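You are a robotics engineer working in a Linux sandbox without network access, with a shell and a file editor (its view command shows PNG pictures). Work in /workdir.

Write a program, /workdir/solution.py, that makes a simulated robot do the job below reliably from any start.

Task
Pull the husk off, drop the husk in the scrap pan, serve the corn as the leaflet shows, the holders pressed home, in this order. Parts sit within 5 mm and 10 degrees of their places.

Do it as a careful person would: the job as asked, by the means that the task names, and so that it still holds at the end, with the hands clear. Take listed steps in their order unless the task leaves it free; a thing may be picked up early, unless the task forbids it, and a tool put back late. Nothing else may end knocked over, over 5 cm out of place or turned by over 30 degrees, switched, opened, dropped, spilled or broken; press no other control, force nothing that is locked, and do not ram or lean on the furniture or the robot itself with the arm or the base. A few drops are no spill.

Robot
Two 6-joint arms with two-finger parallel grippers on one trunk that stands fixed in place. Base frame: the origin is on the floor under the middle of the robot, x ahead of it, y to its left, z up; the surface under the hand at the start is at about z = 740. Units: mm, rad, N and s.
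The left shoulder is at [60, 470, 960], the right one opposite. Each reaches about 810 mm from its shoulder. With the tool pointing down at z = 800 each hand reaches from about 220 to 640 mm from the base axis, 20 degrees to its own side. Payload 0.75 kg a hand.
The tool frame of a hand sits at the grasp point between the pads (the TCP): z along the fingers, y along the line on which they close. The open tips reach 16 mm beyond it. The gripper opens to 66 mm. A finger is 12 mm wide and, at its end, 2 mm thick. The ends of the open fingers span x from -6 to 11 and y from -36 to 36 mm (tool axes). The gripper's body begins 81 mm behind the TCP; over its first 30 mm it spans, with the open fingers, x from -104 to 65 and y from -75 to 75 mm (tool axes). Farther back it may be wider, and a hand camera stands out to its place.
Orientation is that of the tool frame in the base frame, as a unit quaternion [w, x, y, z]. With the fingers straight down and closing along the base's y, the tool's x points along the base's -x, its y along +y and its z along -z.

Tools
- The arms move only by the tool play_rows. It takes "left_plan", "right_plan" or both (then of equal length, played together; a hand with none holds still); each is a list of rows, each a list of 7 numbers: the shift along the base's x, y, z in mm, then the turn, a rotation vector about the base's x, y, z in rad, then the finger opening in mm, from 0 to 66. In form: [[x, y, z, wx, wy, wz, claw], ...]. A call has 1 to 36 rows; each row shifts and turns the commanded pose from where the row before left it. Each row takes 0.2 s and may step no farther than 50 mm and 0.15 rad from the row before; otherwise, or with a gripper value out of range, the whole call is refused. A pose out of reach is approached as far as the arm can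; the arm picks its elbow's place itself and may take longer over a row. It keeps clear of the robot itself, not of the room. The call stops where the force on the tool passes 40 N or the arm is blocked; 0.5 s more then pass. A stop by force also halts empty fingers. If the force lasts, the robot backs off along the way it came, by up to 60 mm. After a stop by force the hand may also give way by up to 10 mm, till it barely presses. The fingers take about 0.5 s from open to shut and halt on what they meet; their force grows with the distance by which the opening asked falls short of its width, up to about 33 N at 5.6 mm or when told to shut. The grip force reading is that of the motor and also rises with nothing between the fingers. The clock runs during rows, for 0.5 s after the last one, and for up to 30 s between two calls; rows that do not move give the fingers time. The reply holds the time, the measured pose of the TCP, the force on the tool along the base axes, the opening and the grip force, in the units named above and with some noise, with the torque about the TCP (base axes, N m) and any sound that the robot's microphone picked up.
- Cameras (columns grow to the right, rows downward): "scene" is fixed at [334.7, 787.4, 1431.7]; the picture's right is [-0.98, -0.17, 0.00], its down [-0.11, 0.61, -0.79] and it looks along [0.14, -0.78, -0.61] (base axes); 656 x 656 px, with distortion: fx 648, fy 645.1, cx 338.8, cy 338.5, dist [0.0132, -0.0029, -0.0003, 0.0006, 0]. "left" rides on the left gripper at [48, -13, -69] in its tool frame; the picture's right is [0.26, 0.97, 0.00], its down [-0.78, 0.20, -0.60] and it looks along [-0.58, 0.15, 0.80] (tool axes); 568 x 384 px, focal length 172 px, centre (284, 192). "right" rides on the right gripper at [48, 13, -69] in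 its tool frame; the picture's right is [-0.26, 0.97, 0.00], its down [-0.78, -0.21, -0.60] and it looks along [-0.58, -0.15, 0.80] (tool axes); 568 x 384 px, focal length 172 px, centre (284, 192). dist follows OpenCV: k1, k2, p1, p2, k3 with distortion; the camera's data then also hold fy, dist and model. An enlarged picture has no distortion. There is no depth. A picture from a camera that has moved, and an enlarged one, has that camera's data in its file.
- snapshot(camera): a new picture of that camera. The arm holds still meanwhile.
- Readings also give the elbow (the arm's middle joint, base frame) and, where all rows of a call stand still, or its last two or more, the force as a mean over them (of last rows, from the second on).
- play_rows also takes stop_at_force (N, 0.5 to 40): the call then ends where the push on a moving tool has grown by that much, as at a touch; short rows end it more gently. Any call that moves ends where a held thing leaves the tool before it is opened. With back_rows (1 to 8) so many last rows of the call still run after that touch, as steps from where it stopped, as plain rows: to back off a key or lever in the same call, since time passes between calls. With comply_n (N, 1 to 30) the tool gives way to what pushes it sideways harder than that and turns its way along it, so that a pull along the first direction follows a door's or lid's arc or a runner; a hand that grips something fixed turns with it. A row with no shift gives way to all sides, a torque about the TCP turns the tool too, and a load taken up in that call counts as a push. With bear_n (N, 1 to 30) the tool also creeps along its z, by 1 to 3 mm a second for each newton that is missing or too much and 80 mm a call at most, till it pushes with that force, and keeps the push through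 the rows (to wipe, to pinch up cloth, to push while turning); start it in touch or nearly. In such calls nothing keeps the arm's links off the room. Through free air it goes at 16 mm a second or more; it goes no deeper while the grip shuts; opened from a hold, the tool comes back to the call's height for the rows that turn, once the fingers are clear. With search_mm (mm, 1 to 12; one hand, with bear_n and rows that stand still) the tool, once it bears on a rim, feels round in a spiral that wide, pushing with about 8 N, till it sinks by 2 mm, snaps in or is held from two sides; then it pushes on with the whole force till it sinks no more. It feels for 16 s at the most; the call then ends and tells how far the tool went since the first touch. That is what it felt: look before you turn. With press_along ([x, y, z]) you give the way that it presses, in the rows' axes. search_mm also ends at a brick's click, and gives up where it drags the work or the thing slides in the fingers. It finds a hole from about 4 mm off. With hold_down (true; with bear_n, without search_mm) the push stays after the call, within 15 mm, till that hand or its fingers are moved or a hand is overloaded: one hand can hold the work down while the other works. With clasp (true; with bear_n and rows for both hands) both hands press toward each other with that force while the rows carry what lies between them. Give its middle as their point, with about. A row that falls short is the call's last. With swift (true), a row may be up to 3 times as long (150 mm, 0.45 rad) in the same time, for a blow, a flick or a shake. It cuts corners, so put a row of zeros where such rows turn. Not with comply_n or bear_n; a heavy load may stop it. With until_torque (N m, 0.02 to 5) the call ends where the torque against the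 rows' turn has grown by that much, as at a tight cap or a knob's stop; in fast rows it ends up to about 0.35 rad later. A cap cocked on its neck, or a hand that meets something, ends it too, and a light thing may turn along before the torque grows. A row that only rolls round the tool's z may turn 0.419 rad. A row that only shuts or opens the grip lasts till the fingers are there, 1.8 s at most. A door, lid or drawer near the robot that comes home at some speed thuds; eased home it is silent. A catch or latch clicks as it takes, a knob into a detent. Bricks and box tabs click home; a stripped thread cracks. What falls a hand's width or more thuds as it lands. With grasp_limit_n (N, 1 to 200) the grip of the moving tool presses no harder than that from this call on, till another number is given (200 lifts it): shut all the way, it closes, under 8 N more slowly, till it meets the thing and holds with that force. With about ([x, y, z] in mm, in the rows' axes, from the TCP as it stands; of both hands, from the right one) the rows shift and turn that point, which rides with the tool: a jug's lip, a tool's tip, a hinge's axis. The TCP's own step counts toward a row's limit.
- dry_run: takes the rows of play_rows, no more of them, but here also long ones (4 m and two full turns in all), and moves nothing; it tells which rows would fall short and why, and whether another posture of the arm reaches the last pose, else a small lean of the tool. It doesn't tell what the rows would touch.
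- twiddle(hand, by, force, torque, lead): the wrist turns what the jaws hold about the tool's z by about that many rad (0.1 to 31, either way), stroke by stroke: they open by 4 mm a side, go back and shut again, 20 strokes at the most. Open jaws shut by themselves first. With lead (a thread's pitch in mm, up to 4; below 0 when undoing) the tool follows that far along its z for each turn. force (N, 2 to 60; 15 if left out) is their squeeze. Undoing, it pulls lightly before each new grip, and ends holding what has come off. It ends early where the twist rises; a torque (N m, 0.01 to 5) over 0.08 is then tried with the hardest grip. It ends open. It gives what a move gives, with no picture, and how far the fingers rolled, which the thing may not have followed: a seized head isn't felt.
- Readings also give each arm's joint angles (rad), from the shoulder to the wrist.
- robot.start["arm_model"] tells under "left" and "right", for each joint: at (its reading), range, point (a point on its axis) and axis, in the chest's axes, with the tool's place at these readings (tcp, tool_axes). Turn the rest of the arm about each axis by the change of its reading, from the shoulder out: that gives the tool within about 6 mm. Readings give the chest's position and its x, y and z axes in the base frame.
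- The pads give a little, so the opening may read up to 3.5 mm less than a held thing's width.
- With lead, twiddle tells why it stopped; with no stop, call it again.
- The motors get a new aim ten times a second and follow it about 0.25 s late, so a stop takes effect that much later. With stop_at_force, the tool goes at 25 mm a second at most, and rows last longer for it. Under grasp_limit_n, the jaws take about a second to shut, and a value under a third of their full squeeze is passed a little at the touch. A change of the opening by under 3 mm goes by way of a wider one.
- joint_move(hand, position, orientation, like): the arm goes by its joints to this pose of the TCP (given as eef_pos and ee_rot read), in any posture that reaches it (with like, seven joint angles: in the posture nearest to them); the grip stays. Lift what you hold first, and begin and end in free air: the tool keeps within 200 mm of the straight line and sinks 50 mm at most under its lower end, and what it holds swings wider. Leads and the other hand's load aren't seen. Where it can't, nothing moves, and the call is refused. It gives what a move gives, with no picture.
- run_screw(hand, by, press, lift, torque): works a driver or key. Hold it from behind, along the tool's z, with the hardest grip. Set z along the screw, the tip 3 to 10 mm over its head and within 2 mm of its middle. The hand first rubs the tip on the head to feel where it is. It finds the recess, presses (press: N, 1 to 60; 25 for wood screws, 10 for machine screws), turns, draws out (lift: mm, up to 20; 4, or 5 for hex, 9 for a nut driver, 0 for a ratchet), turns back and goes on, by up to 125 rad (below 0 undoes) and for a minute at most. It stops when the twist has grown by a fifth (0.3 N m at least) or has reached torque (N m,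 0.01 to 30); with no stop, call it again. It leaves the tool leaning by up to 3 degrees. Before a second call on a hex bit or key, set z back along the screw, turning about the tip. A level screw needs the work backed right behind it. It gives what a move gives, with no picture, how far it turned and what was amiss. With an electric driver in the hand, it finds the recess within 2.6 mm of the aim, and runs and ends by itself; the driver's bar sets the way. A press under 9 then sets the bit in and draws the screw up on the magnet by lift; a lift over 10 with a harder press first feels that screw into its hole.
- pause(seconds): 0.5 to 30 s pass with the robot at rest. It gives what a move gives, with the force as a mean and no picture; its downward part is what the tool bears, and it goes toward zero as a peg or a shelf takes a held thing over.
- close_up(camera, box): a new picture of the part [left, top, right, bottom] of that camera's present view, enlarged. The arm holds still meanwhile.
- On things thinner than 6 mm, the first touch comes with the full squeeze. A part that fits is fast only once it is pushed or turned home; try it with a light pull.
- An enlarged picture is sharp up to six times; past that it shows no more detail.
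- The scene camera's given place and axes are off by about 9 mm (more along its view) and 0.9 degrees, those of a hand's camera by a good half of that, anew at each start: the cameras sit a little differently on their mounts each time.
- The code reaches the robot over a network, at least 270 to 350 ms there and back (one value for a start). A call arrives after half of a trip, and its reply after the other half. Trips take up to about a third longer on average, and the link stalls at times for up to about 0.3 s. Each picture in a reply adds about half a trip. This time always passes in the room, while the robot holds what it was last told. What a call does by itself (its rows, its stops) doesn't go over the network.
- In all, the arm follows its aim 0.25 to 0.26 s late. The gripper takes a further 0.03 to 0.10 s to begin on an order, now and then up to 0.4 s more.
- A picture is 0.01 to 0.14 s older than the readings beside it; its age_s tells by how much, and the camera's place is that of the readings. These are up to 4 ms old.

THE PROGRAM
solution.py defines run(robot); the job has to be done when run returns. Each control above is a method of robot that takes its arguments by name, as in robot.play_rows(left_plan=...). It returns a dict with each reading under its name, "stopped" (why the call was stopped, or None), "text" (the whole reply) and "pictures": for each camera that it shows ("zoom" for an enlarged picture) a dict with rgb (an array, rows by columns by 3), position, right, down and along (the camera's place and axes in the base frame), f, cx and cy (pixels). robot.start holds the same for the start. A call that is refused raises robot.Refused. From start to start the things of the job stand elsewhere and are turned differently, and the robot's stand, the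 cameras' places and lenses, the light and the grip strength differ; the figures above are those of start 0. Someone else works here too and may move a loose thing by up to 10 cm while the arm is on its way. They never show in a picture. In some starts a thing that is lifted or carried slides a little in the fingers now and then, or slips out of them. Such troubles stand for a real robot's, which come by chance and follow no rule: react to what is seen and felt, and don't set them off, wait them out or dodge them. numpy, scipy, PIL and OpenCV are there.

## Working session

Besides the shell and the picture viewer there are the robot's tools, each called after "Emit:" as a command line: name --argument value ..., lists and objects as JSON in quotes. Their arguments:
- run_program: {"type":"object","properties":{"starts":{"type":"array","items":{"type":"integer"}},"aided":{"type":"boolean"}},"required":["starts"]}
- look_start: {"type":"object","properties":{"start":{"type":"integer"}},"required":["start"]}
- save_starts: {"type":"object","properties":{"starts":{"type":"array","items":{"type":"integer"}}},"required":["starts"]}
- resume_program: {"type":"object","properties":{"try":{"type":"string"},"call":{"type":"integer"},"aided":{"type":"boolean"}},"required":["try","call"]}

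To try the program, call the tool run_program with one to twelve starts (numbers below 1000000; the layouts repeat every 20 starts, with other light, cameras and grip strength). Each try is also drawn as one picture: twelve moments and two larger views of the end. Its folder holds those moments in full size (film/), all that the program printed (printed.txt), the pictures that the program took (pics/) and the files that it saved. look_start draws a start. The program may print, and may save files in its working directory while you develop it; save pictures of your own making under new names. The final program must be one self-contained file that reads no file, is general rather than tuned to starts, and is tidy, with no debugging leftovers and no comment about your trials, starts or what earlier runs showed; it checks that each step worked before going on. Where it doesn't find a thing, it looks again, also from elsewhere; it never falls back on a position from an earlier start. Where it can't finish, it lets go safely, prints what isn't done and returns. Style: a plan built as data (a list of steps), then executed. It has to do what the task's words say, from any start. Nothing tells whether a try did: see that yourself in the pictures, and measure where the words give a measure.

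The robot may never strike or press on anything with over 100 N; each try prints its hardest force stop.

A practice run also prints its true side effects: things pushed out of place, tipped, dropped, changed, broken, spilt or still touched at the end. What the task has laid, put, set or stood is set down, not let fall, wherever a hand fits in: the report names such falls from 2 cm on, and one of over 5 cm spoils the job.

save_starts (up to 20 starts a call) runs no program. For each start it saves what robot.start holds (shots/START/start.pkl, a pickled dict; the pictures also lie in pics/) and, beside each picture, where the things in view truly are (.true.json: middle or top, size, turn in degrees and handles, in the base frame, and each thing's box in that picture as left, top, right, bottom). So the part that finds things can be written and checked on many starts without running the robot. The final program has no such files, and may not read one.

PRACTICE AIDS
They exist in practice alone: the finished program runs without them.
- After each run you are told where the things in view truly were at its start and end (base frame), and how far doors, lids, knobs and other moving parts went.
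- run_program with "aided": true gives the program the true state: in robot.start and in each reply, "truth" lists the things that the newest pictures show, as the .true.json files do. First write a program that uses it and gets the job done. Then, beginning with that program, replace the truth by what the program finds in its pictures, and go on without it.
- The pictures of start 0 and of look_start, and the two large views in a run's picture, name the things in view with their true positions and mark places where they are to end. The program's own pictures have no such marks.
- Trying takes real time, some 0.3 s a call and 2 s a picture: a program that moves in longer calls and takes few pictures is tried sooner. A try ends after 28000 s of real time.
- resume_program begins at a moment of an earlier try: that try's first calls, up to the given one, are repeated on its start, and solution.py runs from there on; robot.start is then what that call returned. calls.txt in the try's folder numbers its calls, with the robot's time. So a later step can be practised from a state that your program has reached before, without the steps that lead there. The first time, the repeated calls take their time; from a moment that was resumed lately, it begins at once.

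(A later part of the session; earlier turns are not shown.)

```bash
cd /workdir && wc -l src/* && ls dev && cat dev/mk.sh dev/r1.py dev/dbg.py && cat src/a_geom.py src/b_arm.py
```

```text
   157 src/a_geom.py
   298 src/b_arm.py
   239 src/c_view.py
   149 src/d_server.py
   224 src/e_things.py
   116 src/f_scene.py
    53 src/g_grips.py
    69 src/m_survey.py
   387 src/n_handle.py
   103 src/p_husk.py
   174 src/q_serve.py
   251 src/r_holders.py
    79 src/y_plan.py
  2299 total
base0.py
dbg.py
e1.py
e2.py
e3.py
ed.py
fit0.py
id1.py
id2.py
lg.sh
lib.py
m1.png
m2.png
mk.sh
mont.py
obs1.pkl
obs2.pkl
obs3.pkl
r1.py
r2.py
scenes0.png
scenes1.png
scenes2.png
scenes3.png
scenes4.png
src_021
t1.py
t10.py
t11.py
t12.py
t13.py
t14.py
t15.py
t16.py
t17.py
t18.py
t19.py
t2.py
t20.py
t21.py
t22.py
t23.py
t24.py
t25.py
t26.py
t27.py
t28.py
t29.py
t3.py
t30.py
t31.py
t32.py
t33.py
t34.py
t35.py
t36.py
t37.py
t38.py
t39.py
t4.py
t40.py
t41.py
t42.py
t43.py
t44.py
t45.py
t46.py
t47.py
t5.py
t6.py
t7.py
t8.py
t9.py
util.py
x1.py
x2.py
x3.py
x4.py
x5.py
x6.py
x7.py
x8.py
x9.py
#!/bin/bash
cd /workdir; cat src/[a-y]_*.py dev/dbg.py "$@" > solution.py; python3 -m py_compile solution.py && wc -l solution.py
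def run(robot):
    rig, scene, index = open_job(robot)
    failures = [0] * len(PLAN)
    while index < len(PLAN) and failures[index] < DEV_TRIES:
        name, action, *arguments = PLAN[index]
        mark(rig, scene, index); log('=====', name)
        try: trouble = attempt(action, rig, scene, *arguments)
        except Exception as e:
            log(traceback.format_exc()); say('CRASH', name, repr(e)[:150]); return
        if trouble is None:
            index += 1; continue
        say('TROUBLE', name[:24], trouble); failures[index] += 1
        index -= isinstance(trouble, Setback)
        attempt(recover, rig, scene)
    say('done' if index == len(PLAN) else 'GAVE UP')
DEV_TRIES = 4


# ---- development harness
import pickle, time, traceback, inspect
np.set_printoptions(precision=1, suppress=True, linewidth=250)
G = {}
def stamp(): return f"[{G['rig'].reply['clock'] if 'rig' in G and hasattr(G['rig'],'reply') else 0:.0f}s #{G.get('calls',0)}]"
def log(*a): open('log.txt', 'a').write(' '.join(map(str, (stamp(),) + a)).replace('np.float64', '').replace('np.float32', '') + '\n')
def say(*a): log(*a); print(stamp(), *a)
class Tap:
    def __init__(s, r): s.r = r; s.start = r.start; s.Refused = r.Refused; G['truth'] = r.start.get('truth')
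    def __getattr__(s, n):
        def f(**k):
            out = getattr(s.r, n)(**k); G['calls'] = G.get('calls', 0) + 1
            if out.get('truth'): G['truth'] = out['truth']
            if out.get('stopped'): log('STOPPED', n, out['stopped'])
            t = out.get('text', '')
            for line in t.splitlines():
                if any(w in line.lower() for w in ('heard', 'short')): log('TEXT', line[:200])
            return out
        return f
_look = Rig.look
def look(rig, arm=None, box=None, tag=None):
    v = _look(rig, arm, box); n = G['pic'] = G.get('pic', 0) + 1
    tag = tag or [f.function for f in inspect.stack()[1:5] if f.function not in ('look_closely', 'lookouts')][0]
    name = f"v{n:03d}_{arm.side if arm else 'scene'}_{tag}"
    cv2.imwrite(name + '.png', v.rgb[:, :, ::-1]); sc = G['scene']
    d = dict(f=v.f, centre=v.centre, p=v.pose.p, R=v.pose.R, truth=G.get('truth'), side=arm and arm.side, call=G.get('calls'),
             arms={a.side: dict(reading=a.reading, offset=a.offset, mp=a.mount.p, mR=a.mount.R, width=a.width, gains=a.gains, kind=a.thing and a.thing.kind.name, held=a.thing and (a.held.p, a.held.R)) for a in rig.arms},
             server=sc.server and (sc.server.p, sc.server.R), things=[(t.kind.name, t.pose.p, t.pose.R, t.placed) for t in sc.things])
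    pickle.dump(d, open(name + '.pkl', 'wb')); v.name = name
    return v
Rig.look = look
_play = Rig.play
def play(rig, commands, hold=0):
    pre = {a: (a.command.copy(), a.reading.copy()) for a in commands}
    try: _play(rig, commands, hold)
    finally:
        with open('moves.pkl', 'ab') as f:
            for a, qs in commands.items(): pickle.dump(dict(side=a.side, c0=pre[a][0], r0=pre[a][1], cs=qs, r1=a.reading.copy(), way=a.way.copy(), offset=a.offset, bound=a.bound, thing=a.thing and a.thing.kind.name, by=[x.function for x in inspect.stack()[1:4]], call=G.get('calls'), force=a.force), f)
Rig.play = play
KINDS = {k.name: k for k in (HOLDER, COB, HUSK, CROCK, EAR)}
def freeze(o, memo):
    if isinstance(o, Kind): return ('K', o.name)
    if isinstance(o, (Pose, Thing, Scene, Arm)):
        if id(o) not in memo: memo[id(o)] = None; memo[id(o)] = (type(o).__name__, {k: freeze(v, memo) for k, v in vars(o).items() if k != 'lens'})
        return ('O', id(o))
    if isinstance(o, list): return ('L', [freeze(x, memo) for x in o])
    return ('V', o)
def thaw(f, memo, made):
    if f[0] == 'K': return KINDS[f[1]]
    if f[0] == 'L': return [thaw(x, memo, made) for x in f[1]]
    if f[0] == 'V': return f[1]
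    if f[1] not in made:
        c, d = memo[f[1]]; c = globals()[c]; made[f[1]] = o = c.__new__(c); vars(o).update({k: thaw(v, memo, made) for k, v in d.items()})
    return made[f[1]]
def mark(rig, scene, i):
    memo = {}; top = freeze([scene, rig.left, rig.right], memo); pickle.dump((top, memo, i, G.get('pic', 0)), open(f"state{G.get('calls', 0)}.pkl", 'wb'))
def find_state(robot):
    import glob, re; best_ = []
    for lg in glob.glob('/workdir/runs/*/log.txt'):
        for t, c in re.findall(r'\[(\d+)s #(\d+)\] =====', open(lg).read()):
            f = lg[:-7] + f'state{c}.pkl'
            if abs(int(t) - robot.start['clock']) > 5: continue
            try: memo = pickle.load(open(f, 'rb'))[1]
            except Exception: continue
            ps = [memo[d['read_pose'][1]][1]['p'][1] for c_, d in memo.values() if c_ == 'Arm']
            best_.append((round(max(np.abs(p - robot.start[s + '_eef_pos']).max() for p, s in zip(ps, ('left', 'right'))), 3), -int(f.split('/')[-2][:3]), f))
    d, _, f = min(best_); print('from', f, d); return f.split('/')[-2], int(f.split('state')[-1][:-4])
def open_job(robot):
    tap = Tap(robot); first = 0
    if robot.start['clock'] > 0:
        RESUME = find_state(robot); top, memo, first, G['pic'] = pickle.load(open(f'/workdir/runs/{RESUME[0]}/state{RESUME[1]}.pkl', 'rb')); scene, L, R = thaw(top, memo, {}); G['calls'] = RESUME[1]
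        rig = Rig.__new__(Rig); rig.robot, rig.left, rig.right, rig.arms, rig.snaps, rig.reply = tap, L, R, (L, R), 0, robot.start
        old = pickle.load(open('/workdir/shots/0/start.pkl', 'rb'))
        for a in rig.arms: a.lens = View(old['pictures'][a.side]); vars(a).setdefault("gains", np.ones(3))
        for k, v in vars(Scene()).items(): vars(scene).setdefault(k, v)
    else:
        rig, scene = Rig(tap), Scene()
    G['rig'], G['scene'] = rig, scene
    return rig, scene, first
import copy
import itertools

import cv2
import numpy as np
from scipy.optimize import least_squares, lsq_linear
from scipy.spatial.transform import Rotation

DEG = np.pi / 180
TABLE = 740.0
UP = np.array([0.0, 0.0, 1.0])


class Trouble(Exception):
    """A step did not work out."""


class Setback(Trouble):
    """What the step before did has come undone."""


# ---------------------------------------------------------------- geometry

def vec(*values):
    return np.array(values, float)


def unit(v):
    return v / (np.linalg.norm(v, axis=-1, keepdims=True) + 1e-12)


def turn(w):
    return cv2.Rodrigues(np.asarray(w, float))[0]


def rot_y(a):
    c, s = np.cos(a), np.sin(a)
    return np.array([[c, 0, s], [0, 1, 0], [-s, 0, c]])


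def rot_z(a):
    c, s = np.cos(a), np.sin(a)
    return np.array([[c, -s, 0], [s, c, 0], [0, 0, 1]])


def rotvec(R):
    return Rotation.from_matrix(R).as_rotvec()


def level(heading):
    """The level unit vector with this heading."""
    return vec(np.cos(heading), np.sin(heading), 0)


def heading_of(v):
    return np.arctan2(v[1], v[0])


def wrap(a):
    return (a + np.pi) % (2 * np.pi) - np.pi


class Pose:
    """A rigid frame: origin p, axes in the columns of R."""

    def __init__(self, p, R):
        self.p, self.R = np.asarray(p, float), R

    def __mul__(self, other):
        return Pose(self.p + self.R @ other.p, self.R @ other.R)

    def inverse(self):
        return Pose(-self.R.T @ self.p, self.R.T)

    def outer(self, points):
        return np.asarray(points) @ self.R.T + self.p

    def inner(self, points):
        return (np.asarray(points) - self.p) @ self.R

    def shifted(self, d):
        return Pose(self.p + d, self.R)

    def nudged(self, x):
        """Shifted by x[:3] and turned about its own origin by x[3:6]."""
        return Pose(self.p + x[:3], turn(x[3:6]) @ self.R)

    def towards(self, other, t):
        return self.nudged(t * np.r_[other.p - self.p, rotvec(other.R @ self.R.T)])


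def tool_axes(heading, lean, bank=0.0, camera_up=True):
    """Fingers lean from straight down toward a heading and are banked about that heading."""
    R = rot_z(heading) @ turn([bank, 0, 0]) @ rot_y(-lean) @ np.diag([1.0, -1.0, -1.0])
    return R if camera_up else R @ rot_z(np.pi)


# ---------------------------------------------------------------- arm model

SHOULDER = {"left": vec(60, 470, 960), "right": vec(60, -470, 960)}
MIRROR = {"left": vec(-1, 1, 1, -1, 1, -1), "right": np.ones(6)}
UPPER_ARM, FOREARM, HAND = vec(59.55, 0, 300), 300.0, 199.7
JOINT_LOW = vec(-3.05, -1.81, 0.035, -3.05, -1.83, -3.05)
JOINT_HIGH = vec(3.05, 1.22, 3.10, 3.05, 2.19, 3.05)


def arm_frames(side, q):
    """Elbow, wrist and the frames along the arm at joint angles q."""
    q = q * MIRROR[side]
    waist = rot_z(q[0])
    elbow = SHOULDER[side] + waist @ rot_y(q[1]) @ UPPER_ARM
    forearm = waist @ rot_y(q[1] + q[2]) @ rot_z(q[3])
    wrist = elbow + forearm[:, 2] * FOREARM
    R = forearm @ rot_y(q[4]) @ rot_z(q[5])
    return waist, elbow, forearm, wrist, Pose(wrist + R[:, 2] * HAND, R)


def forward(side, q):
    return arm_frames(side, q)[-1]


def inverse(side, pose):
    """Joint angles for a tool pose (elbow up, wrist bent down), or None beyond the reach."""
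    w = pose.p - pose.R[:, 2] * HAND - SHOULDER[side]
    d, upper = np.linalg.norm(w), np.linalg.norm(UPPER_ARM)
    if not 100 < d < upper + FOREARM:
        return None
    crank = np.arctan2(UPPER_ARM[0], UPPER_ARM[2])
    first = np.arctan2(np.hypot(w[0], w[1]), w[2]) - np.arccos(
        (upper ** 2 + d ** 2 - FOREARM ** 2) / (2 * upper * d))
    bend = np.pi - np.arccos((upper ** 2 + FOREARM ** 2 - d ** 2) / (2 * upper * FOREARM))
    M = (rot_z(heading_of(w)) @ rot_y(first + bend)).T @ pose.R
    return MIRROR[side] * vec(heading_of(w), first - crank, bend + crank, np.arctan2(M[1, 2], M[0, 2]),
                              np.arccos(np.clip(M[2, 2], -1, 1)), np.arctan2(M[2, 1], -M[2, 0]))


def joint_torques(side, q, force=None, at=None, load=0.0):
    """Torques (N m) on the joints from a force at a point, or else from gravity with a load (kg) in the hand."""
    waist, elbow, forearm, wrist, tool = arm_frames(side, q)
    shoulder = SHOULDER[side]
    axes = np.array([UP, waist[:, 1], waist[:, 1], forearm[:, 2], forearm[:, 1], tool.R[:, 2]])
    pivots = np.array([shoulder, shoulder, elbow, wrist, wrist, wrist])
    if force is not None:
        pushes = [(force, at, 6)]
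    else:
        masses = [(0.8, shoulder + 0.7 * (elbow - shoulder), 2), (0.75, elbow + 0.6 * (wrist - elbow), 3),
                  (0.95, tool.outer([-8, 0, -115]), 6), (load, tool.p, 6)]
        pushes = [(-9.81 * mass * UP, point, joints) for mass, point, joints in masses]
    torques = sum((np.cross(point - pivots, f) * axes).sum(1) * (np.arange(6) < joints)
                  for f, point, joints in pushes)
    return torques * MIRROR[side] / 1000


def jacobian(side, q):
    """How the TCP moves with the joints, in mm per rad."""
    at = forward(side, q).p
    return 1000 * np.array([joint_torques(side, q, way, at) for way in np.eye(3)])


# ---------------------------------------------------------------- arm control

SAG = vec(0, 2.75, 2.0, 22, 22, 22) / 1000        # rad per N m of gravity
SLACK = vec(5.5, 3.5, 8, 2.0, 1.8, 5.0) / 1000    # rad by which a joint trails its command
SLACK_PER_TORQUE = vec(0, 1.23, 0, 0, 0, 0) / 1000
JOINT_READINGS = [0, 1, 3, 4, 5, 6]
HAND_CORNERS = np.array([(x, s * y, z) for s in (-1, 1) for x, y, z in
                         [(3, 36, 16), (65, 35, -78), (-102, 25, -96), (-111, 25, -117), (25, 75, -81),
                          (-25, 75, -81), (45, 45, -210), (-45, 45, -210)]])
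WRIST_OVER_TRUNK = ([150, 204, 205], [900, 866, 0])      # at these x, the robot keeps its wrists above these z
SAFE_Z = TABLE + 105      # nothing within reach on the table is as high
INWARD = {"left": -1, "right": 1}      # the way along y in which each hand faces the other
PARKED = {side: Pose(vec(340, -330 * way, 950), tool_axes(way * 90 * DEG, 10 * DEG)) for side, way in INWARD.items()}


class Arm:
    """One arm: its calibration, its readings, and commands that allow for sag and friction."""

    def __init__(self, side, reply):
        self.side = side
        self.offset = np.zeros(6)      # true joint angles less their readings
        self.drift = np.zeros(6)       # what sag and friction do beyond their model
        self.way = np.zeros(6)         # the way in which each joint last moved
        self.thing = self.held = None  # what the hand holds, and its pose in the tool's frame
        self.bound = False             # what it holds is fast to something else
        self.rise = 0.3                # mm above a hole at which its spikes go in
        self.gains = np.ones(3)        # for the red, green and blue of its camera
        self.astray = True             # the robot's command is not known exactly
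        self.read(reply)
        self.claw = min(66.0, self.width)
        self.command = self.aim = self.reading.copy()      # what the robot is told, and where that should lead
        self.trim = np.zeros(3)        # the shift by which errors have been made up for since the last long move
        self.lens = View(reply["pictures"][side])
        self.mount = self.given_mount = self.read_pose.inverse() * self.lens.pose

    def read(self, reply):
        w, x, y, z = reply[self.side + "_ee_rot"]
        self.read_pose = Pose(reply[self.side + "_eef_pos"], Rotation.from_quat([x, y, z, w]).as_matrix())
        self.reading = np.array(reply[self.side + "_joint angles"])[JOINT_READINGS]
        self.width = reply[self.side + "_gripper_width"]
        self.force = np.array(reply[self.side + "_contact_force"])
        # The reading of the TCP is finer than those of the joints.
        J, rest = jacobian(self.side, self.reading), self.read_pose.p - forward(self.side, self.reading).p
        self.reading += J.T @ np.linalg.solve(J @ J.T + 80 ** 2 * np.eye(3), rest)

    @property
    def q(self):
        return self.reading + self.offset

    @property
    def pose(self):
        """Where the tool truly is."""
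        return forward(self.side, self.q)

    def solve(self, pose, margin=0.05):
        """True joint angles for a pose, or None if it is not well within reach."""
        q = inverse(self.side, pose)
        if q is None or q[4] < 0.15 or q[2] < 0.3 + margin:
            return None
        read = q - self.offset
        x, _, z = arm_frames(self.side, read)[3]
        if z < np.interp(x, *WRIST_OVER_TRUNK):
            return None
        return q if np.all(read > JOINT_LOW + margin) and np.all(read < JOINT_HIGH - margin) else None

    def line(self, *poses, start=None):
        """Joint path that takes the tool in straight lines through these poses."""
        path = [self.q if start is None else start]
        for pose in poses:
            first = forward(self.side, path[-1])
            span = np.linalg.norm(pose.p - first.p) / 12 + np.linalg.norm(rotvec(pose.R @ first.R.T)) / 0.06
            for t in np.linspace(0, 1, int(span) + 2)[1:]:
                q = inverse(self.side, first.towards(pose, t))
                if q is None or np.abs(q - path[-1]).max() > 1.0:
                    raise Trouble(f"the {self.side} hand cannot follow a line to {pose.p.round()}")
                path.append(q)
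        return path

    def lowest(self, pose):
        cargo = [self.held.outer(self.thing.kind.points)] if self.thing else []
        return pose.outer(np.vstack([HAND_CORNERS, *cargo]))[:, 2].min()

    def raised(self, pose, floor=SAFE_Z):
        """The pose lifted until the hand clears the floor, and drawn in if it must be."""
        pose = pose.shifted(UP * max(0, floor - self.lowest(pose)))
        inward = unit((SHOULDER[self.side] - pose.p) * [1, 1, 0])
        for mm in range(0, 100, 4):
            if self.solve(pose.shifted(mm * inward), 0.02) is not None:
                return pose.shifted(mm * inward)
        raise Trouble(f"the {self.side} hand cannot pass over {pose.p.round()}")

    def route(self, pose, floor=SAFE_Z):
        """Joint path to a pose: straight up, over everything on the table, and straight down."""
        if self.solve(pose, 0.02) is None:
            raise Trouble(f"the {self.side} hand cannot reach {pose.p.round()}")
        path = self.line(self.raised(self.pose, floor))
        first, last = path[-1], inverse(self.side, self.raised(pose, floor))
        for q in np.linspace(first, last, int(np.abs(last - first).max() / 0.1) + 2)[1:]:
            path.append(inverse(self.side, self.raised(forward(self.side, q), floor)))
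        return path + self.line(pose, start=last)[1:]

    def lag(self, q, way):
        """How far the command must lie beyond joint angles q while the joints move in these ways."""
        torque = joint_torques(self.side, q, load=self.thing.kind.mass if self.thing else 0)
        return -SAG * torque + way * (SLACK + SLACK_PER_TORQUE * np.abs(torque))

    def timed(self, path, speed):
        """Resamples a joint path into one point a row, easing in and out."""
        dense = [path[0]]
        for q in path[1:]:
            dense += list(np.linspace(dense[-1], q, int(np.abs(q - dense[-1]).max() / 0.05) + 2)[1:])
        poses = [forward(self.side, q) for q in dense]
        steps = [max(np.linalg.norm(b.p - a.p) / (speed / 5), np.linalg.norm(rotvec(b.R @ a.R.T)) / 0.115,
                     np.abs(qb - qa).max() / 0.16, 1e-6)
                 for a, b, qa, qb in zip(poses, poses[1:], dense, dense[1:])]
        rows = np.r_[0, np.cumsum(steps)]
        count = int(np.ceil(rows[-1] + 1.8))
        pace = np.minimum(np.minimum(0.55 * np.arange(1, count + 1), 0.3 * np.arange(count, 0, -1)), 1)
        return [np.array([np.interp(t, rows, column) for column in np.array(dense).T])
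                for t in np.cumsum(pace) / pace.sum() * rows[-1]]

    def commands(self, points):
        """The commanded joint angles that make the arm pass through these true ones."""
        out = []
        for before, q in zip([self.q] + points, points):
            self.way = np.where(np.abs(q - before) > 2e-4, np.sign(q - before), self.way)
            out.append(q - self.offset + self.drift + self.lag(q, self.way))
        self.aim, self.trim = points[-1], np.zeros(3)
        return out

    def step(self, change):
        """The command that moves the joints by a small change, across their slack if they turn back."""
        way = np.where(np.abs(change) > 3e-4, np.sign(change), self.way)
        command = self.command + change + self.lag(self.q, way) - self.lag(self.q, self.way)
        self.way = way
        return command

    def amended(self, change, shift):
        """Adds a small shift of the tool to a change of the joints.

        The wrist, which has little slack, does most of it; the other joints turn back only if they must."""
        J = jacobian(self.side, self.q)
        roll = 100 * vec(0, 0, 0, np.cos(self.q[4]), 0, 1)
        costs, wanted = np.vstack([J, roll, np.diag([100, 100, 100, 10, 10, 3])]), np.r_[shift, np.zeros(7)]
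        way = np.where(np.abs(change) > 3e-4, np.sign(change), self.way) * [1, 1, 1, 0, 0, 0]
        more = lsq_linear(costs, wanted, (np.where(way > 0, -change, -1), np.where(way < 0, -change, 1)), "bvls").x
        if np.linalg.norm(J @ more - shift) > 0.2 + 0.4 * np.linalg.norm(shift):
            more = np.linalg.lstsq(costs, wanted, rcond=None)[0]
        return change + more

    @property
    def error(self):
        """How far the tool, or what it holds, is from where it should be."""
        point = self.held.p if self.thing else np.zeros(3)
        return self.pose.outer(point) - forward(self.side, self.aim).outer(point)

    def steer(self, pose, pressing=np.zeros(3)):
        """The command for a short step to a pose. It makes up for the error, except in the way that it presses."""
        aim = inverse(self.side, pose)
        if aim is None:
            raise Trouble(f"the {self.side} hand cannot reach {pose.p.round()}")
        trim = np.clip(self.trim - 0.8 * (self.error - (self.error @ pressing) * pressing), -7, 7)
        change = self.amended(aim - self.aim, trim - self.trim)
        self.aim, self.trim = aim, trim
        return self.step(change)

    def learn(self, before):
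        """After a move through free air: notes what the model missed in the joints that have moved."""
        missed = self.command - self.reading - self.lag(self.q, self.way)
        moved = (self.q - before) * self.way > 0.001
        self.drift = np.clip(np.where(moved, 0.3 * self.drift + 0.7 * missed, self.drift), -0.03, 0.03)

    def rows(self, commands):
        """Rows for play_rows that lead from the present command through these."""
        out = []
        for q in commands:
            a, b = forward(self.side, self.command), forward(self.side, q)
            step = np.r_[b.p - a.p, rotvec(b.R @ a.R.T)]
            parts = int(max(np.linalg.norm(step[:3]) / 49, np.linalg.norm(step[3:]) / 0.148)) + 1
            out += [[*map(float, step / parts), float(self.claw)]] * parts
            self.command = q
        return out


class Rig:
    """The robot with both arms."""

    def __init__(self, robot):
        self.robot = robot
        self.left, self.right = Arm("left", robot.start), Arm("right", robot.start)
        self.arms = (self.left, self.right)
        self.snaps = 0      # how many have been heard

    def note(self, reply):
        for arm in self.arms:
            arm.read(reply)
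        self.reply = reply
        self.snaps += reply["text"].count("snap")

    def sync(self, arm, q):
        """Moves by the joints to true angles q, after which the command is known exactly."""
        command = q - arm.offset + arm.lag(q, 0)
        pose = forward(arm.side, command)
        x, y, z, w = Rotation.from_matrix(pose.R).as_quat()
        self.note(self.robot.joint_move(hand=arm.side, position=pose.p.tolist(), orientation=[w, x, y, z],
                                        like=np.insert(command, 2, 0).tolist()))
        arm.command, arm.aim, arm.way, arm.astray = command, q, np.zeros(6), False

    def play(self, commands, hold=0):
        """Plays the commands of one or both arms together; hold adds rows that stand still."""
        plans = {arm: arm.rows(qs) for arm, qs in commands.items()}
        length = max(len(rows) for rows in plans.values()) + hold
        for arm, rows in plans.items():
            rows += [[0.0] * 6 + [float(arm.claw)]] * (length - len(rows))
        for first in range(0, length, 36):
            self.note(self.robot.play_rows(**{arm.side + "_plan": rows[first:first + 36]
                                              for arm, rows in plans.items()}))
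            if self.reply["stopped"] or "out of reach" in self.reply["text"]:
                for arm in plans:
                    arm.command, arm.astray = arm.reading + arm.drift + arm.lag(arm.q, 0), True
                raise Trouble(f"a move was cut short: {self.reply['stopped'] or 'out of reach'}")

    def ease(self, commands):
        """Takes one or both arms to commands that lie close by."""
        self.play({arm: [arm.command + (q - arm.command) * t for t in (0.5, 0.9, 1)] for arm, q in commands.items()})

    def follow(self, paths, speed=170, free=True):
        """Takes one or both arms along joint paths; free tells that they touch nothing."""
        before = {arm: arm.q for arm in paths}
        points = {arm: arm.timed(path, speed) for arm, path in paths.items()}
        self.play({arm: arm.commands(qs) for arm, qs in points.items()})
        for arm, qs in points.items():
            if free:
                arm.learn(qs[-4] if len(qs) > 6 else before[arm])

    def move(self, arm, *poses, speed=170, free=True):
        self.follow({arm: arm.line(*poses)}, speed, free)

    def go(self, arm, pose, alone=True):
        """Takes a hand to a pose by way of free air; the other one gives way unless they work together."""
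        if alone:
            self.give_way(arm, pose)
        if arm.astray:
            self.move(arm, arm.raised(arm.pose), speed=100, free=False)
            self.sync(arm, arm.q)
        self.follow({arm: arm.route(pose)}, 200)

    def give_way(self, arm, pose):
        """Parks the other hand if it is near a pose to which this one will go."""
        if (self.other(arm).pose.p[1] - pose.p[1]) * INWARD[arm.side] < 270:
            self.park(self.other(arm))

    def park(self, arm):
        if np.linalg.norm(arm.pose.p - PARKED[arm.side].p) > 25:
            self.go(arm, PARKED[arm.side], alone=False)

    def other(self, arm):
        return self.left if arm is self.right else self.right

    def settle(self, arm, pose, within=1.2):
        """Corrects what friction has left of the error to a pose."""
        for _ in range(4):
            if np.linalg.norm(arm.error) < within:
                break
            self.ease({arm: arm.steer(pose)})

    def grip(self, arm, width):
        """Opens or shuts the fingers and returns the opening."""
        arm.claw = width
        self.play({arm: []}, hold=1)
        return arm.width

    def look(self, arm=None, box=None):
        """A picture from a hand's camera (with its true pose) or from the scene camera."""
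        name = arm.side if arm else "scene"
        if box is None:
            picture = self.robot.snapshot(camera=name)["pictures"][name]
        else:
            picture = self.robot.close_up(camera=name, box=[int(b) for b in box])["pictures"]["zoom"]
        view = View(picture)
        if arm:
            arm.reading = inverse(arm.side, view.pose * arm.given_mount.inverse())
            view.arm, view.reading, view.width = arm, arm.reading, arm.width
            view.pose = arm.pose * arm.mount
            view.balance(arm.gains)
            if arm.thing:
                view.cargo = (arm.pose * arm.held).outer(arm.thing.kind.points)
        return view

    def look_closely(self, arm, points):
        """An enlarged picture of the place round these points."""
        pixels = arm.lens.pixel((arm.pose * arm.mount).inner(points))
        size = vec(arm.lens.breadth, arm.lens.height)
        half = size / 2 * np.clip((np.ptp(pixels, axis=0) / size).max(), 0.2, 1)
        middle = np.clip((pixels.min(0) + pixels.max(0)) / 2, half, size - half)
        return self.look(arm, np.r_[middle - half, middle + half])
```

```bash
cd /workdir && cat src/c_view.py src/d_server.py
```

```text
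# ---------------------------------------------------------------- pictures

class View:
    """A picture with its camera. The camera's frame has x to the right, y down and z along the view."""

    def __init__(self, picture):
        self.rgb = np.ascontiguousarray(picture["rgb"])
        self.f, self.centre = picture["f"], vec(picture["cx"], picture["cy"])
        self.height, self.breadth = self.rgb.shape[:2]
        if "dist" in picture:
            lens = np.array([[self.f, 0, self.centre[0] - 0.5], [0, picture["fy"], self.centre[1] - 0.5], [0, 0, 1]])
            ideal = lens.copy()
            ideal[1, 1] = self.f
            self.rgb = cv2.undistort(self.rgb, lens, np.array(picture["dist"], float), None, ideal)
        u, _, v = np.linalg.svd(np.stack([picture["right"], picture["down"], picture["along"]], 1))
        self.pose = Pose(picture["position"], u @ v)
        self.image = cv2.GaussianBlur(np.sqrt(self.rgb.astype(np.float32) / 255), (0, 0), 0.7)
        self.arm = self.cargo = None

    def balance(self, gains):
        """Takes out the colour cast; glare stays white."""
        glare = np.clip((self.image.min(-1, keepdims=True) - 0.85) / 0.12, 0, 1)
        self.image = (self.image * (gains + glare * (1 - gains))).astype(np.float32)

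    def coarser(self, times):
        """The same view with pixels so many times as wide."""
        view = copy.copy(self)
        view.image = cv2.resize(self.image, None, fx=1 / times, fy=1 / times, interpolation=cv2.INTER_AREA)
        view.f, view.centre, (view.height, view.breadth) = self.f / times, self.centre / times, view.image.shape[:2]
        return view

    def pixel(self, points):
        """Where points given in the camera's frame are seen."""
        return self.centre + self.f * points[..., :2] / np.maximum(points[..., 2:], 1e-3)

    def project(self, points):
        return self.pixel(self.pose.inner(points))

    def ray(self, pixels):
        flat = (np.asarray(pixels, float) - self.centre) / self.f
        return np.concatenate([flat, np.ones(flat.shape[:-1] + (1,))], -1)

    def on_plane(self, pixels, z):
        """The points at height z that are seen in these pixels."""
        d = self.ray(pixels) @ self.pose.R.T
        return self.pose.p + d * (z - self.pose.p[2]) / np.minimum(d[..., 2:], -1e-3)

    def shows(self, pixels, margin=2):
        return np.all((pixels > margin) & (pixels < vec(self.breadth, self.height) - margin), -1)

    def sample(self, image, pixels):
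        at = (np.clip(pixels, -1e4, 1e4) - 0.5).astype(np.float32).reshape(len(pixels), -1, 2)
        values = cv2.remap(image, at[..., 0], at[..., 1], cv2.INTER_LINEAR, borderMode=cv2.BORDER_REPLICATE)
        return values.reshape(pixels.shape[:-1] + image.shape[2:])


def segment(a, b, count):
    """Edge samples (point, tangent) along a straight edge."""
    a, b = vec(*a), vec(*b)
    t = (np.arange(count)[:, None] + 0.5) / count
    return np.hstack([a + (b - a) * t, np.tile(unit(b - a), (count, 1))])


def circle(centre, radius, count):
    """Edge samples along a circle about the z axis."""
    a = np.arange(count) * 2 * np.pi / count
    return np.hstack([centre + radius * np.stack([np.cos(a), np.sin(a), 0 * a], 1),
                      np.stack([-np.sin(a), np.cos(a), 0 * a], 1)])


def turned_part(*profile):
    """Corner points of a convex round part, from (z, radius) pairs."""
    return np.vstack([circle(vec(0, 0, z), radius, 32)[:, :3] for z, radius in profile])


def silhouette(parts, camera, spacing, wanted=None):
    """Edge samples round the outline of a solid of convex parts, with the inside against their normals."""
    def flat(points):
        points = camera.inner(points)
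        return points[:, :2] / np.maximum(points[:, 2:], 1.0)

    rings = [part[cv2.convexHull(flat(part).astype(np.float32), returnPoints=False)[::-1, 0]] for part in parts]
    edges = []
    for ring in rings[:wanted]:
        steps = np.roll(ring, -1, 0) - ring
        way = np.r_[0, np.cumsum(np.linalg.norm(steps, axis=1))]
        at = np.arange(spacing / 2, way[-1], spacing)
        k = np.searchsorted(way, at) - 1
        points = ring[k] + unit(steps[k]) * (at - way[k])[:, None]
        free = np.ones(len(points), bool)
        for other in (flat(r) for r in rings if r is not ring):
            normals = unit(np.roll(other, -1, 0) - other)[:, ::-1] * [-1, 1]
            free &= (flat(points) @ normals.T - (other * normals).sum(1)).max(1) > 0.002
        edges.append(np.hstack([points, unit(steps[k])])[free])
    return np.vstack(edges)


def find_edges(view, edges, reach, response):
    """Looks across each edge sample (camera's frame) for the best edge within reach (pixels).

    Returns its pixel, the normal and its strength."""
    at = view.pixel(edges[:, :3])
    along = unit(view.pixel(edges[:, :3] + 0.5 * edges[:, 3:]) - at)
    normal = along[:, ::-1] * [-1, 1]
    span = int(np.ceil(np.max(reach))) + 2
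    steps = np.arange(-span, span + 1)
    across = at[:, None] + normal[:, None] * steps[:, None]
    profile = sum(view.sample(view.image, across + along[:, None] * t) for t in (-1.5, 0, 1.5)) / 3
    strength = response(profile) * view.shows(across[:, 1:-1])
    steps, reach = steps[1:-1], reach[:, None]
    peak = np.zeros(strength.shape, bool)
    peak[:, 1:-1] = (strength[:, 1:-1] >= strength[:, :-2]) & (strength[:, 1:-1] > strength[:, 2:])
    score = np.sqrt(np.maximum(strength, 0)) * peak * np.exp(-1.4 * (steps / reach) ** 2) * (np.abs(steps) <= reach)
    row, top = np.arange(len(edges)), np.clip(score.argmax(1), 1, len(steps) - 2)
    a, b, c = (strength[row, top + k] for k in (-1, 0, 1))
    shift = steps[top] + np.clip(0.5 * (a - c) / np.minimum(a - 2 * b + c, -1e-9), -0.5, 0.5)
    return at + normal * shift[:, None], normal, b * (score[row, top] > 0)


def colour_step(colour):
    """A response to edges that have this colour on their inner side."""
    def response(profile):
        c = colour(profile)
        return c[:, :-2] - c[:, 2:]
    return response


def gauss_newton(residuals, x):
    r = residuals(x)
    J = np.stack([(residuals(x + 1e-4 * e) - r) / 1e-4 for e in np.eye(len(x))], 1)
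    return x - np.linalg.lstsq(J, r, rcond=None)[0]


class EdgeFit:
    """Fits a thing to the edges in a picture.

    camera(x) is the camera's pose in the thing's frame; each x is a priori 0 give or take 1. Each feature is a
    pair: edges(camera) gives the samples that can be seen, and response rates the edges found across them.
    reaches are the search widths in mm, round by round. score counts the samples found, share is their part."""

    def __init__(self, view, camera, x, features, reaches, faint=0.015, noise=1.0):
        self.x = np.array(x, float)
        for mm in reaches:
            eye, found = camera(self.x), []
            for edges, response in features:
                samples = edges(eye)
                seen = np.hstack([eye.inner(samples[:, :3]), samples[:, 3:] @ eye.R])
                use = (seen[:, 2] > 15) & view.shows(view.pixel(seen[:, :3]), 3)
                if use.any():
                    reach = np.clip(mm * view.f / seen[use, 2], 2, 60)
                    found.append((samples[use, :3], reach, *find_edges(view, seen[use], reach, response)))
            if sum(len(f[0]) for f in found) < 6:
                self.share = self.score = 0.0
                return
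            self.points, reach, self.at, self.normal, strength = map(np.concatenate, zip(*found))
            trust = np.clip((strength - faint) / (3.3 * faint), 0, 1)
            for _ in range(3):
                weight = np.sqrt(trust) / (1 + (self.misses(view, camera(self.x)) / (0.3 * reach)) ** 2) / noise
                self.x = gauss_newton(lambda x: np.r_[weight * self.misses(view, camera(x)), x], self.x)
            miss = np.abs(self.misses(view, camera(self.x))) / reach
            self.good = (trust > 0.3) & (miss < 0.5)
            self.score = (trust * np.exp(-4 * miss ** 2)).sum()
            self.share = self.score / len(miss)

    def misses(self, view, eye):
        return ((view.pixel(eye.inner(self.points)) - self.at) * self.normal).sum(1)


def best(fits):
    return max(fits, key=lambda fit: fit.score, default=None)


# ---------------------------------------------------------------- the fingers in their own camera

TIP_Z, TIP_X = 16.0, (-2.4, 7.9)
GAP_PER_WIDTH = 1.037
FINGER_SECTIONS = np.array([(-58, -24, 29, 30), (-40, -22, 29, 28), (-32, -19, 17.5, 24), (TIP_Z, *TIP_X, 1.8)])


def finger_edges(width):
    edges = []
    for s in (-1, 1):
        y = s * width / 2 * GAP_PER_WIDTH
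        back, front = vec(TIP_X[0], y, TIP_Z), vec(TIP_X[1], y + s * 1.74, TIP_Z)
        edges += [segment(back, (TIP_X[1], y, TIP_Z), 8),
                  segment(front, front + 22 * vec(0.199, s * 0.444, -1), 14),
                  segment(back, back + 22 * vec(-0.346, s * 0.094, -1), 14)]
    return np.vstack(edges)


def behind_fingers(view, points, grow=1.0):
    """Tells which points (camera's frame) the camera's own fingers hide."""
    eye, points = view.arm.mount.p, view.arm.mount.outer(points)
    z = np.r_[np.arange(-57, TIP_Z, 1.5), TIP_Z + grow]
    t = (z - eye[2]) / np.maximum(points[:, 2:] - eye[2], 1e-3)
    x, y = (eye[k] + t * (points[:, k, None] - eye[k]) for k in (0, 1))
    back, front, thick = (np.interp(z, FINGER_SECTIONS[:, 0], FINGER_SECTIONS[:, k]) for k in (1, 2, 3))
    y = np.abs(y) - view.width / 2 * GAP_PER_WIDTH
    return np.any((t > 0) & (t < 1.03) & (x > back - grow) & (x < front + grow) & (y > -grow) & (y < thick + grow), 1)


def unhidden(view, edges):
    """Wraps edges(camera) so that it leaves out what the fingers hide."""
    def visible(eye):
        samples = edges(eye)
        return samples[~behind_fingers(view, eye.inner(samples[:, :3]))]
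    return visible


def finger_mask(view):
    """Pixels in which the fingers, and what they hold, hide the table."""
    rows, columns = np.indices((view.height // 4, view.breadth // 4))
    rays = view.ray(4 * np.stack([columns, rows], -1).reshape(-1, 2) + 2)
    hidden = behind_fingers(view, 500 * rays).reshape(rows.shape).astype(np.uint8)
    hidden = cv2.resize(hidden, (view.breadth, view.height), interpolation=cv2.INTER_NEAREST)
    if view.cargo is not None:
        cv2.fillConvexPoly(hidden, cv2.convexHull(np.clip(view.project(view.cargo), -5000, 5000).astype(np.int32)), 1)
    return hidden > 0


def calibrate_mount(view):
    """Finds where the camera sits from its picture of the open fingers before the server."""
    given, edges = view.arm.mount, finger_edges(view.width)
    spread = vec(8, 8, 10, 0.004, 0.004, 0.008)
    blue = cv2.GaussianBlur(view.image[..., 2], (0, 0), 2.5)
    slope = np.hypot(cv2.Sobel(blue, -1, 1, 0), cv2.Sobel(blue, -1, 0, 1)) * (cv2.erode(blue, np.ones((11, 11))) < 0.6)
    grid = np.stack(np.meshgrid(*[np.arange(-n, n + 1, 1.5) for n in (18, 15, 27)]), -1).reshape(-1, 3)
    pixels = view.pixel(given.inner(edges[None, :, :3] - grid[:, None]))
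    scores = np.sqrt(view.sample(slope, pixels) * view.shows(pixels)).mean(1)

    def response(profile):
        b = profile[..., 2]
        return np.abs(b[:, 2:] - b[:, :-2]) * (np.minimum(b[:, 2:], b[:, :-2]) < 0.65)

    fit = best(EdgeFit(view, lambda x: given.nudged(x * spread), np.r_[grid[i], 0, 0, 0] / spread,
                       [(lambda eye: edges, response)], (3, 1.5, 0.7, 0.5), 0.03) for i in np.argsort(-scores)[:4])
    return given.nudged(fit.x * spread) if fit.score > 0.6 * len(edges) else None


# ---------------------------------------------------------------- the server
# Its frame lies on the table under its middle; x points to the ring and y along the grooves.

GROOVES = -127.0 + 65 * np.arange(4)
GROOVE_TOP, GROOVE_FLOOR, GROOVE_END = 22.35, 10.8, 85.1      # half widths and half length
PLATE_Z, LIP_Z, RIB_Z = 8.2, 13.0, 18.0
PLATE_X, PLATE_Y, RIBS_END = 162.0, 91.7, 103.4
RING_X, RING_IN, RING_OUT, RING_Z = 134.2, 23.7, 27.8, 15.3


def server_edges():
    tops = np.r_[-PLATE_X, (GROOVES[:, None] + [-GROOVE_TOP, GROOVE_TOP]).ravel(), RIBS_END]
    at_lip = np.interp(LIP_Z, [PLATE_Z, RIB_Z], [GROOVE_FLOOR, GROOVE_TOP])
    edges = [segment((x, -83, RIB_Z), (x, 83, RIB_Z), 24) for x in tops]
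    edges += [circle(vec(RING_X, 0, RING_Z), radius, 24) for radius in (RING_IN, RING_OUT)]
    for s in (-1, 1):
        end, side = s * GROOVE_END, s * PLATE_Y
        for x in GROOVES:
            edges += [segment((x + s * GROOVE_FLOOR, -81, PLATE_Z), (x + s * GROOVE_FLOOR, 81, PLATE_Z), 24),
                      segment((x - GROOVE_FLOOR, end, LIP_Z), (x + GROOVE_FLOOR, end, LIP_Z), 5)]
            edges += [segment((x + t * GROOVE_TOP, end, RIB_Z), (x + t * at_lip, end, LIP_Z), 2) for t in (-1, 1)]
        edges += [segment((a + 1, end, RIB_Z), (b - 1, end, RIB_Z), 5) for a, b in tops.reshape(-1, 2)]
        edges += [segment((6 - PLATE_X, side, LIP_Z), (RIBS_END - 2, side, LIP_Z), 40),
                  segment((14 - PLATE_X, side, 0.5), (PLATE_X - 32, side, 0.5), 40),
                  segment((RIBS_END + 3, side, PLATE_Z), (PLATE_X - 32, side, PLATE_Z), 5),
                  segment((PLATE_X, s * 30, PLATE_Z), (PLATE_X, s * 60, PLATE_Z), 6)]
    return np.vstack(edges)


SERVER_EDGES = server_edges()


def server_height(x, y):
    off_groove = np.abs(x - GROOVES[np.clip(np.round((x - GROOVES[0]) / 65), 0, 3).astype(int)])
    plate = (np.abs(x) < PLATE_X) & (np.abs(y) < PLATE_Y)
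    ribbed = plate & (x < RIBS_END)
    ribs = np.interp(off_groove, [GROOVE_FLOOR, GROOVE_TOP], [PLATE_Z, RIB_Z])
    height = np.where(ribbed, np.where(np.abs(y) < GROOVE_END, ribs, LIP_Z), plate * PLATE_Z)
    r = np.hypot(x - RING_X, y)
    return np.where((r > RING_IN) & (r < RING_OUT), RING_Z, height)


def server_feature(view, things):
    """The server's edges, less those that it, the fingers or these things (in its frame) hide; and their response."""
    def visible(eye):
        points = SERVER_EDGES[:, None, :3]
        near, far = (points + unit(eye.p - points) * mm[:, None] for mm in (np.arange(1.5, 30, 1.5), np.arange(0, 100, 4)))
        clear = [near[..., 2] > server_height(near[..., 0], near[..., 1]) - 0.01] + [t.distance(far) > 2 for t in things]
        return SERVER_EDGES[np.hstack(clear).all(1)]

    return unhidden(view, visible), server_response


def blueness(c):
    return (c[..., 2] - c[..., 0]) / (c.sum(-1) + 0.3)


def server_response(profile):
    """Colour steps with the server's blue on one side, and no finger on the other."""
    wide = np.pad(profile, ((0, 0), (1, 1), (0, 0)), "edge")
    blue = blueness(wide)
    finger = (wide.mean(-1) < 0.5) & (np.abs(blue) < 0.035)
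    fitting = (np.maximum(blue[:, :-4], blue[:, 4:]) > 0.02) & ~finger[:, :-4] & ~finger[:, 4:]
    return np.linalg.norm(profile[:, 2:] - profile[:, :-2], axis=-1) * fitting


def server_outline(view):
    """Rays (camera's frame) to where the server's blue borders on the table."""
    blue = blueness(view.image)
    mask = cv2.morphologyEx(((blue > 0) & ~finger_mask(view)).astype(np.uint8), cv2.MORPH_OPEN, np.ones((3, 3)))
    rows, columns = np.indices(mask.shape)
    ground = view.on_plane(np.stack([columns, rows], -1) + 0.5, TABLE + 10)
    mask &= (np.abs(ground[..., 0] - 450) < 270) & (np.abs(ground[..., 1]) < 450)
    labels = cv2.connectedComponents(mask)[1]
    deep_blue = np.bincount(labels.ravel(), ((blue > 0.05) * mask).ravel())
    mask = (deep_blue > max(60, 0.2 * deep_blue.max()))[labels].astype(np.uint8)
    wood = cv2.dilate(((blue < -0.055) & (corn_yellow(view.image) < 0.07)).astype(np.uint8), np.ones((7, 7)))
    border = (mask - cv2.erode(mask, np.ones((3, 3)))) & wood
    return view.ray(np.argwhere(border)[::2, ::-1] + 0.5), ground[mask > 0]


def match_outline(rays, camera, x):
    """Adjusts x until the rays from camera(x) meet the server's outline."""
    def residuals(x):
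        eye = camera(x)
        d = rays @ eye.R.T
        points = eye.p + d * ((PLATE_Z - eye.p[2]) / np.minimum(d[:, 2], -0.05))[:, None]
        radius = np.where(points[:, 0] > 0, 30, 5)
        out = np.abs(points[:, :2]) - [PLATE_X, PLATE_Y] + radius[:, None]
        return np.r_[(np.linalg.norm(np.maximum(out, 0), axis=1) + np.minimum(out.max(1), 0) - radius) / 3, 3 * x]

    for scale in (6, 2, 1):
        x = least_squares(residuals, x, loss="cauchy", f_scale=scale, max_nfev=30).x
    return x


def planar(x, y, yaw):
    return Pose(vec(x, y, TABLE), rot_z(yaw))


def seek_server(view, guess=None, doubt=1.0, served=()):
    """Finds the server in a picture whose camera's pose is in some doubt. Returns the fit, or None."""
    rays, ground = server_outline(view)
    if len(rays) < 40:
        return None
    if guess is None:
        hull = cv2.convexHull(ground[:, :2].astype(np.float32))
        (x, y), (a, b), angle = cv2.minAreaRect(hull)
        yaw = (angle + (0 if a > b else 90) + 90) % 180 - 90
        guess = planar(x, y, yaw * DEG)
    spread = np.r_[40, 40, 0.2, doubt * vec(10, 10, 10, 0.05, 0.05, 0.05)]

    def camera(x):
        x = x * spread
        return (guess * Pose(vec(x[0], x[1], 0), rot_z(x[2]))).inverse() * view.pose.nudged(x[3:])

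    x = match_outline(rays, camera, np.zeros(9))
    trials = [x + vec(dx, 0, 0, 0, 0, dz, 0, 0, 0) / spread for dx in (0, -7, 7) for dz in (0, -6 * doubt, 6 * doubt)]
    features = [server_feature(view, served)]
    rough = best(EdgeFit(view, camera, x, features, (5, 3, 2)) for x in trials)
    fit = EdgeFit(view, camera, rough.x, features, (2, 1.2))
    fit.server = guess * Pose(vec(*(fit.x * spread)[:2], 0), rot_z(fit.x[2] * spread[2]))
    return fit if fit.share > 0.4 and fit.score > 100 else None


def adjust_arms(sightings, server):
    """The joint offsets, mount errors and server's pose that agree with all (view, fit) sightings of it.

    Also returns by how many pixels each sighting is missed."""
    arms = list(dict.fromkeys(view.arm for view, _ in sightings))
    spread = np.r_[vec(1.2, 1.2, 1.2, 2.5, 2.5, 2.5) * DEG, 0.7, 0.7, 0.7, 0.003, 0.003, 0.005]

    def unpack(x):
        return (server * Pose(vec(50 * x[0], 50 * x[1], 0), rot_z(0.2 * x[2])),
                {arm: x[3 + 12 * i:15 + 12 * i] * spread for i, arm in enumerate(arms)})

    def misses(x):
        place, errors = unpack(x)
        for view, fit in sightings:
            arm, error = view.arm, errors[view.arm]
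            camera = place.inverse() * forward(arm.side, view.reading + error[:6]) * arm.mount.nudged(error[6:])
            yield fit.misses(view, camera)[fit.good]

    x = np.zeros(3 + 12 * len(arms))
    for _ in range(5):
        x = gauss_newton(lambda x: np.concatenate([3 * x, *misses(x)]), x)
    return *unpack(x), np.array([np.sqrt(np.mean(miss ** 2)) for miss in misses(x)])
```

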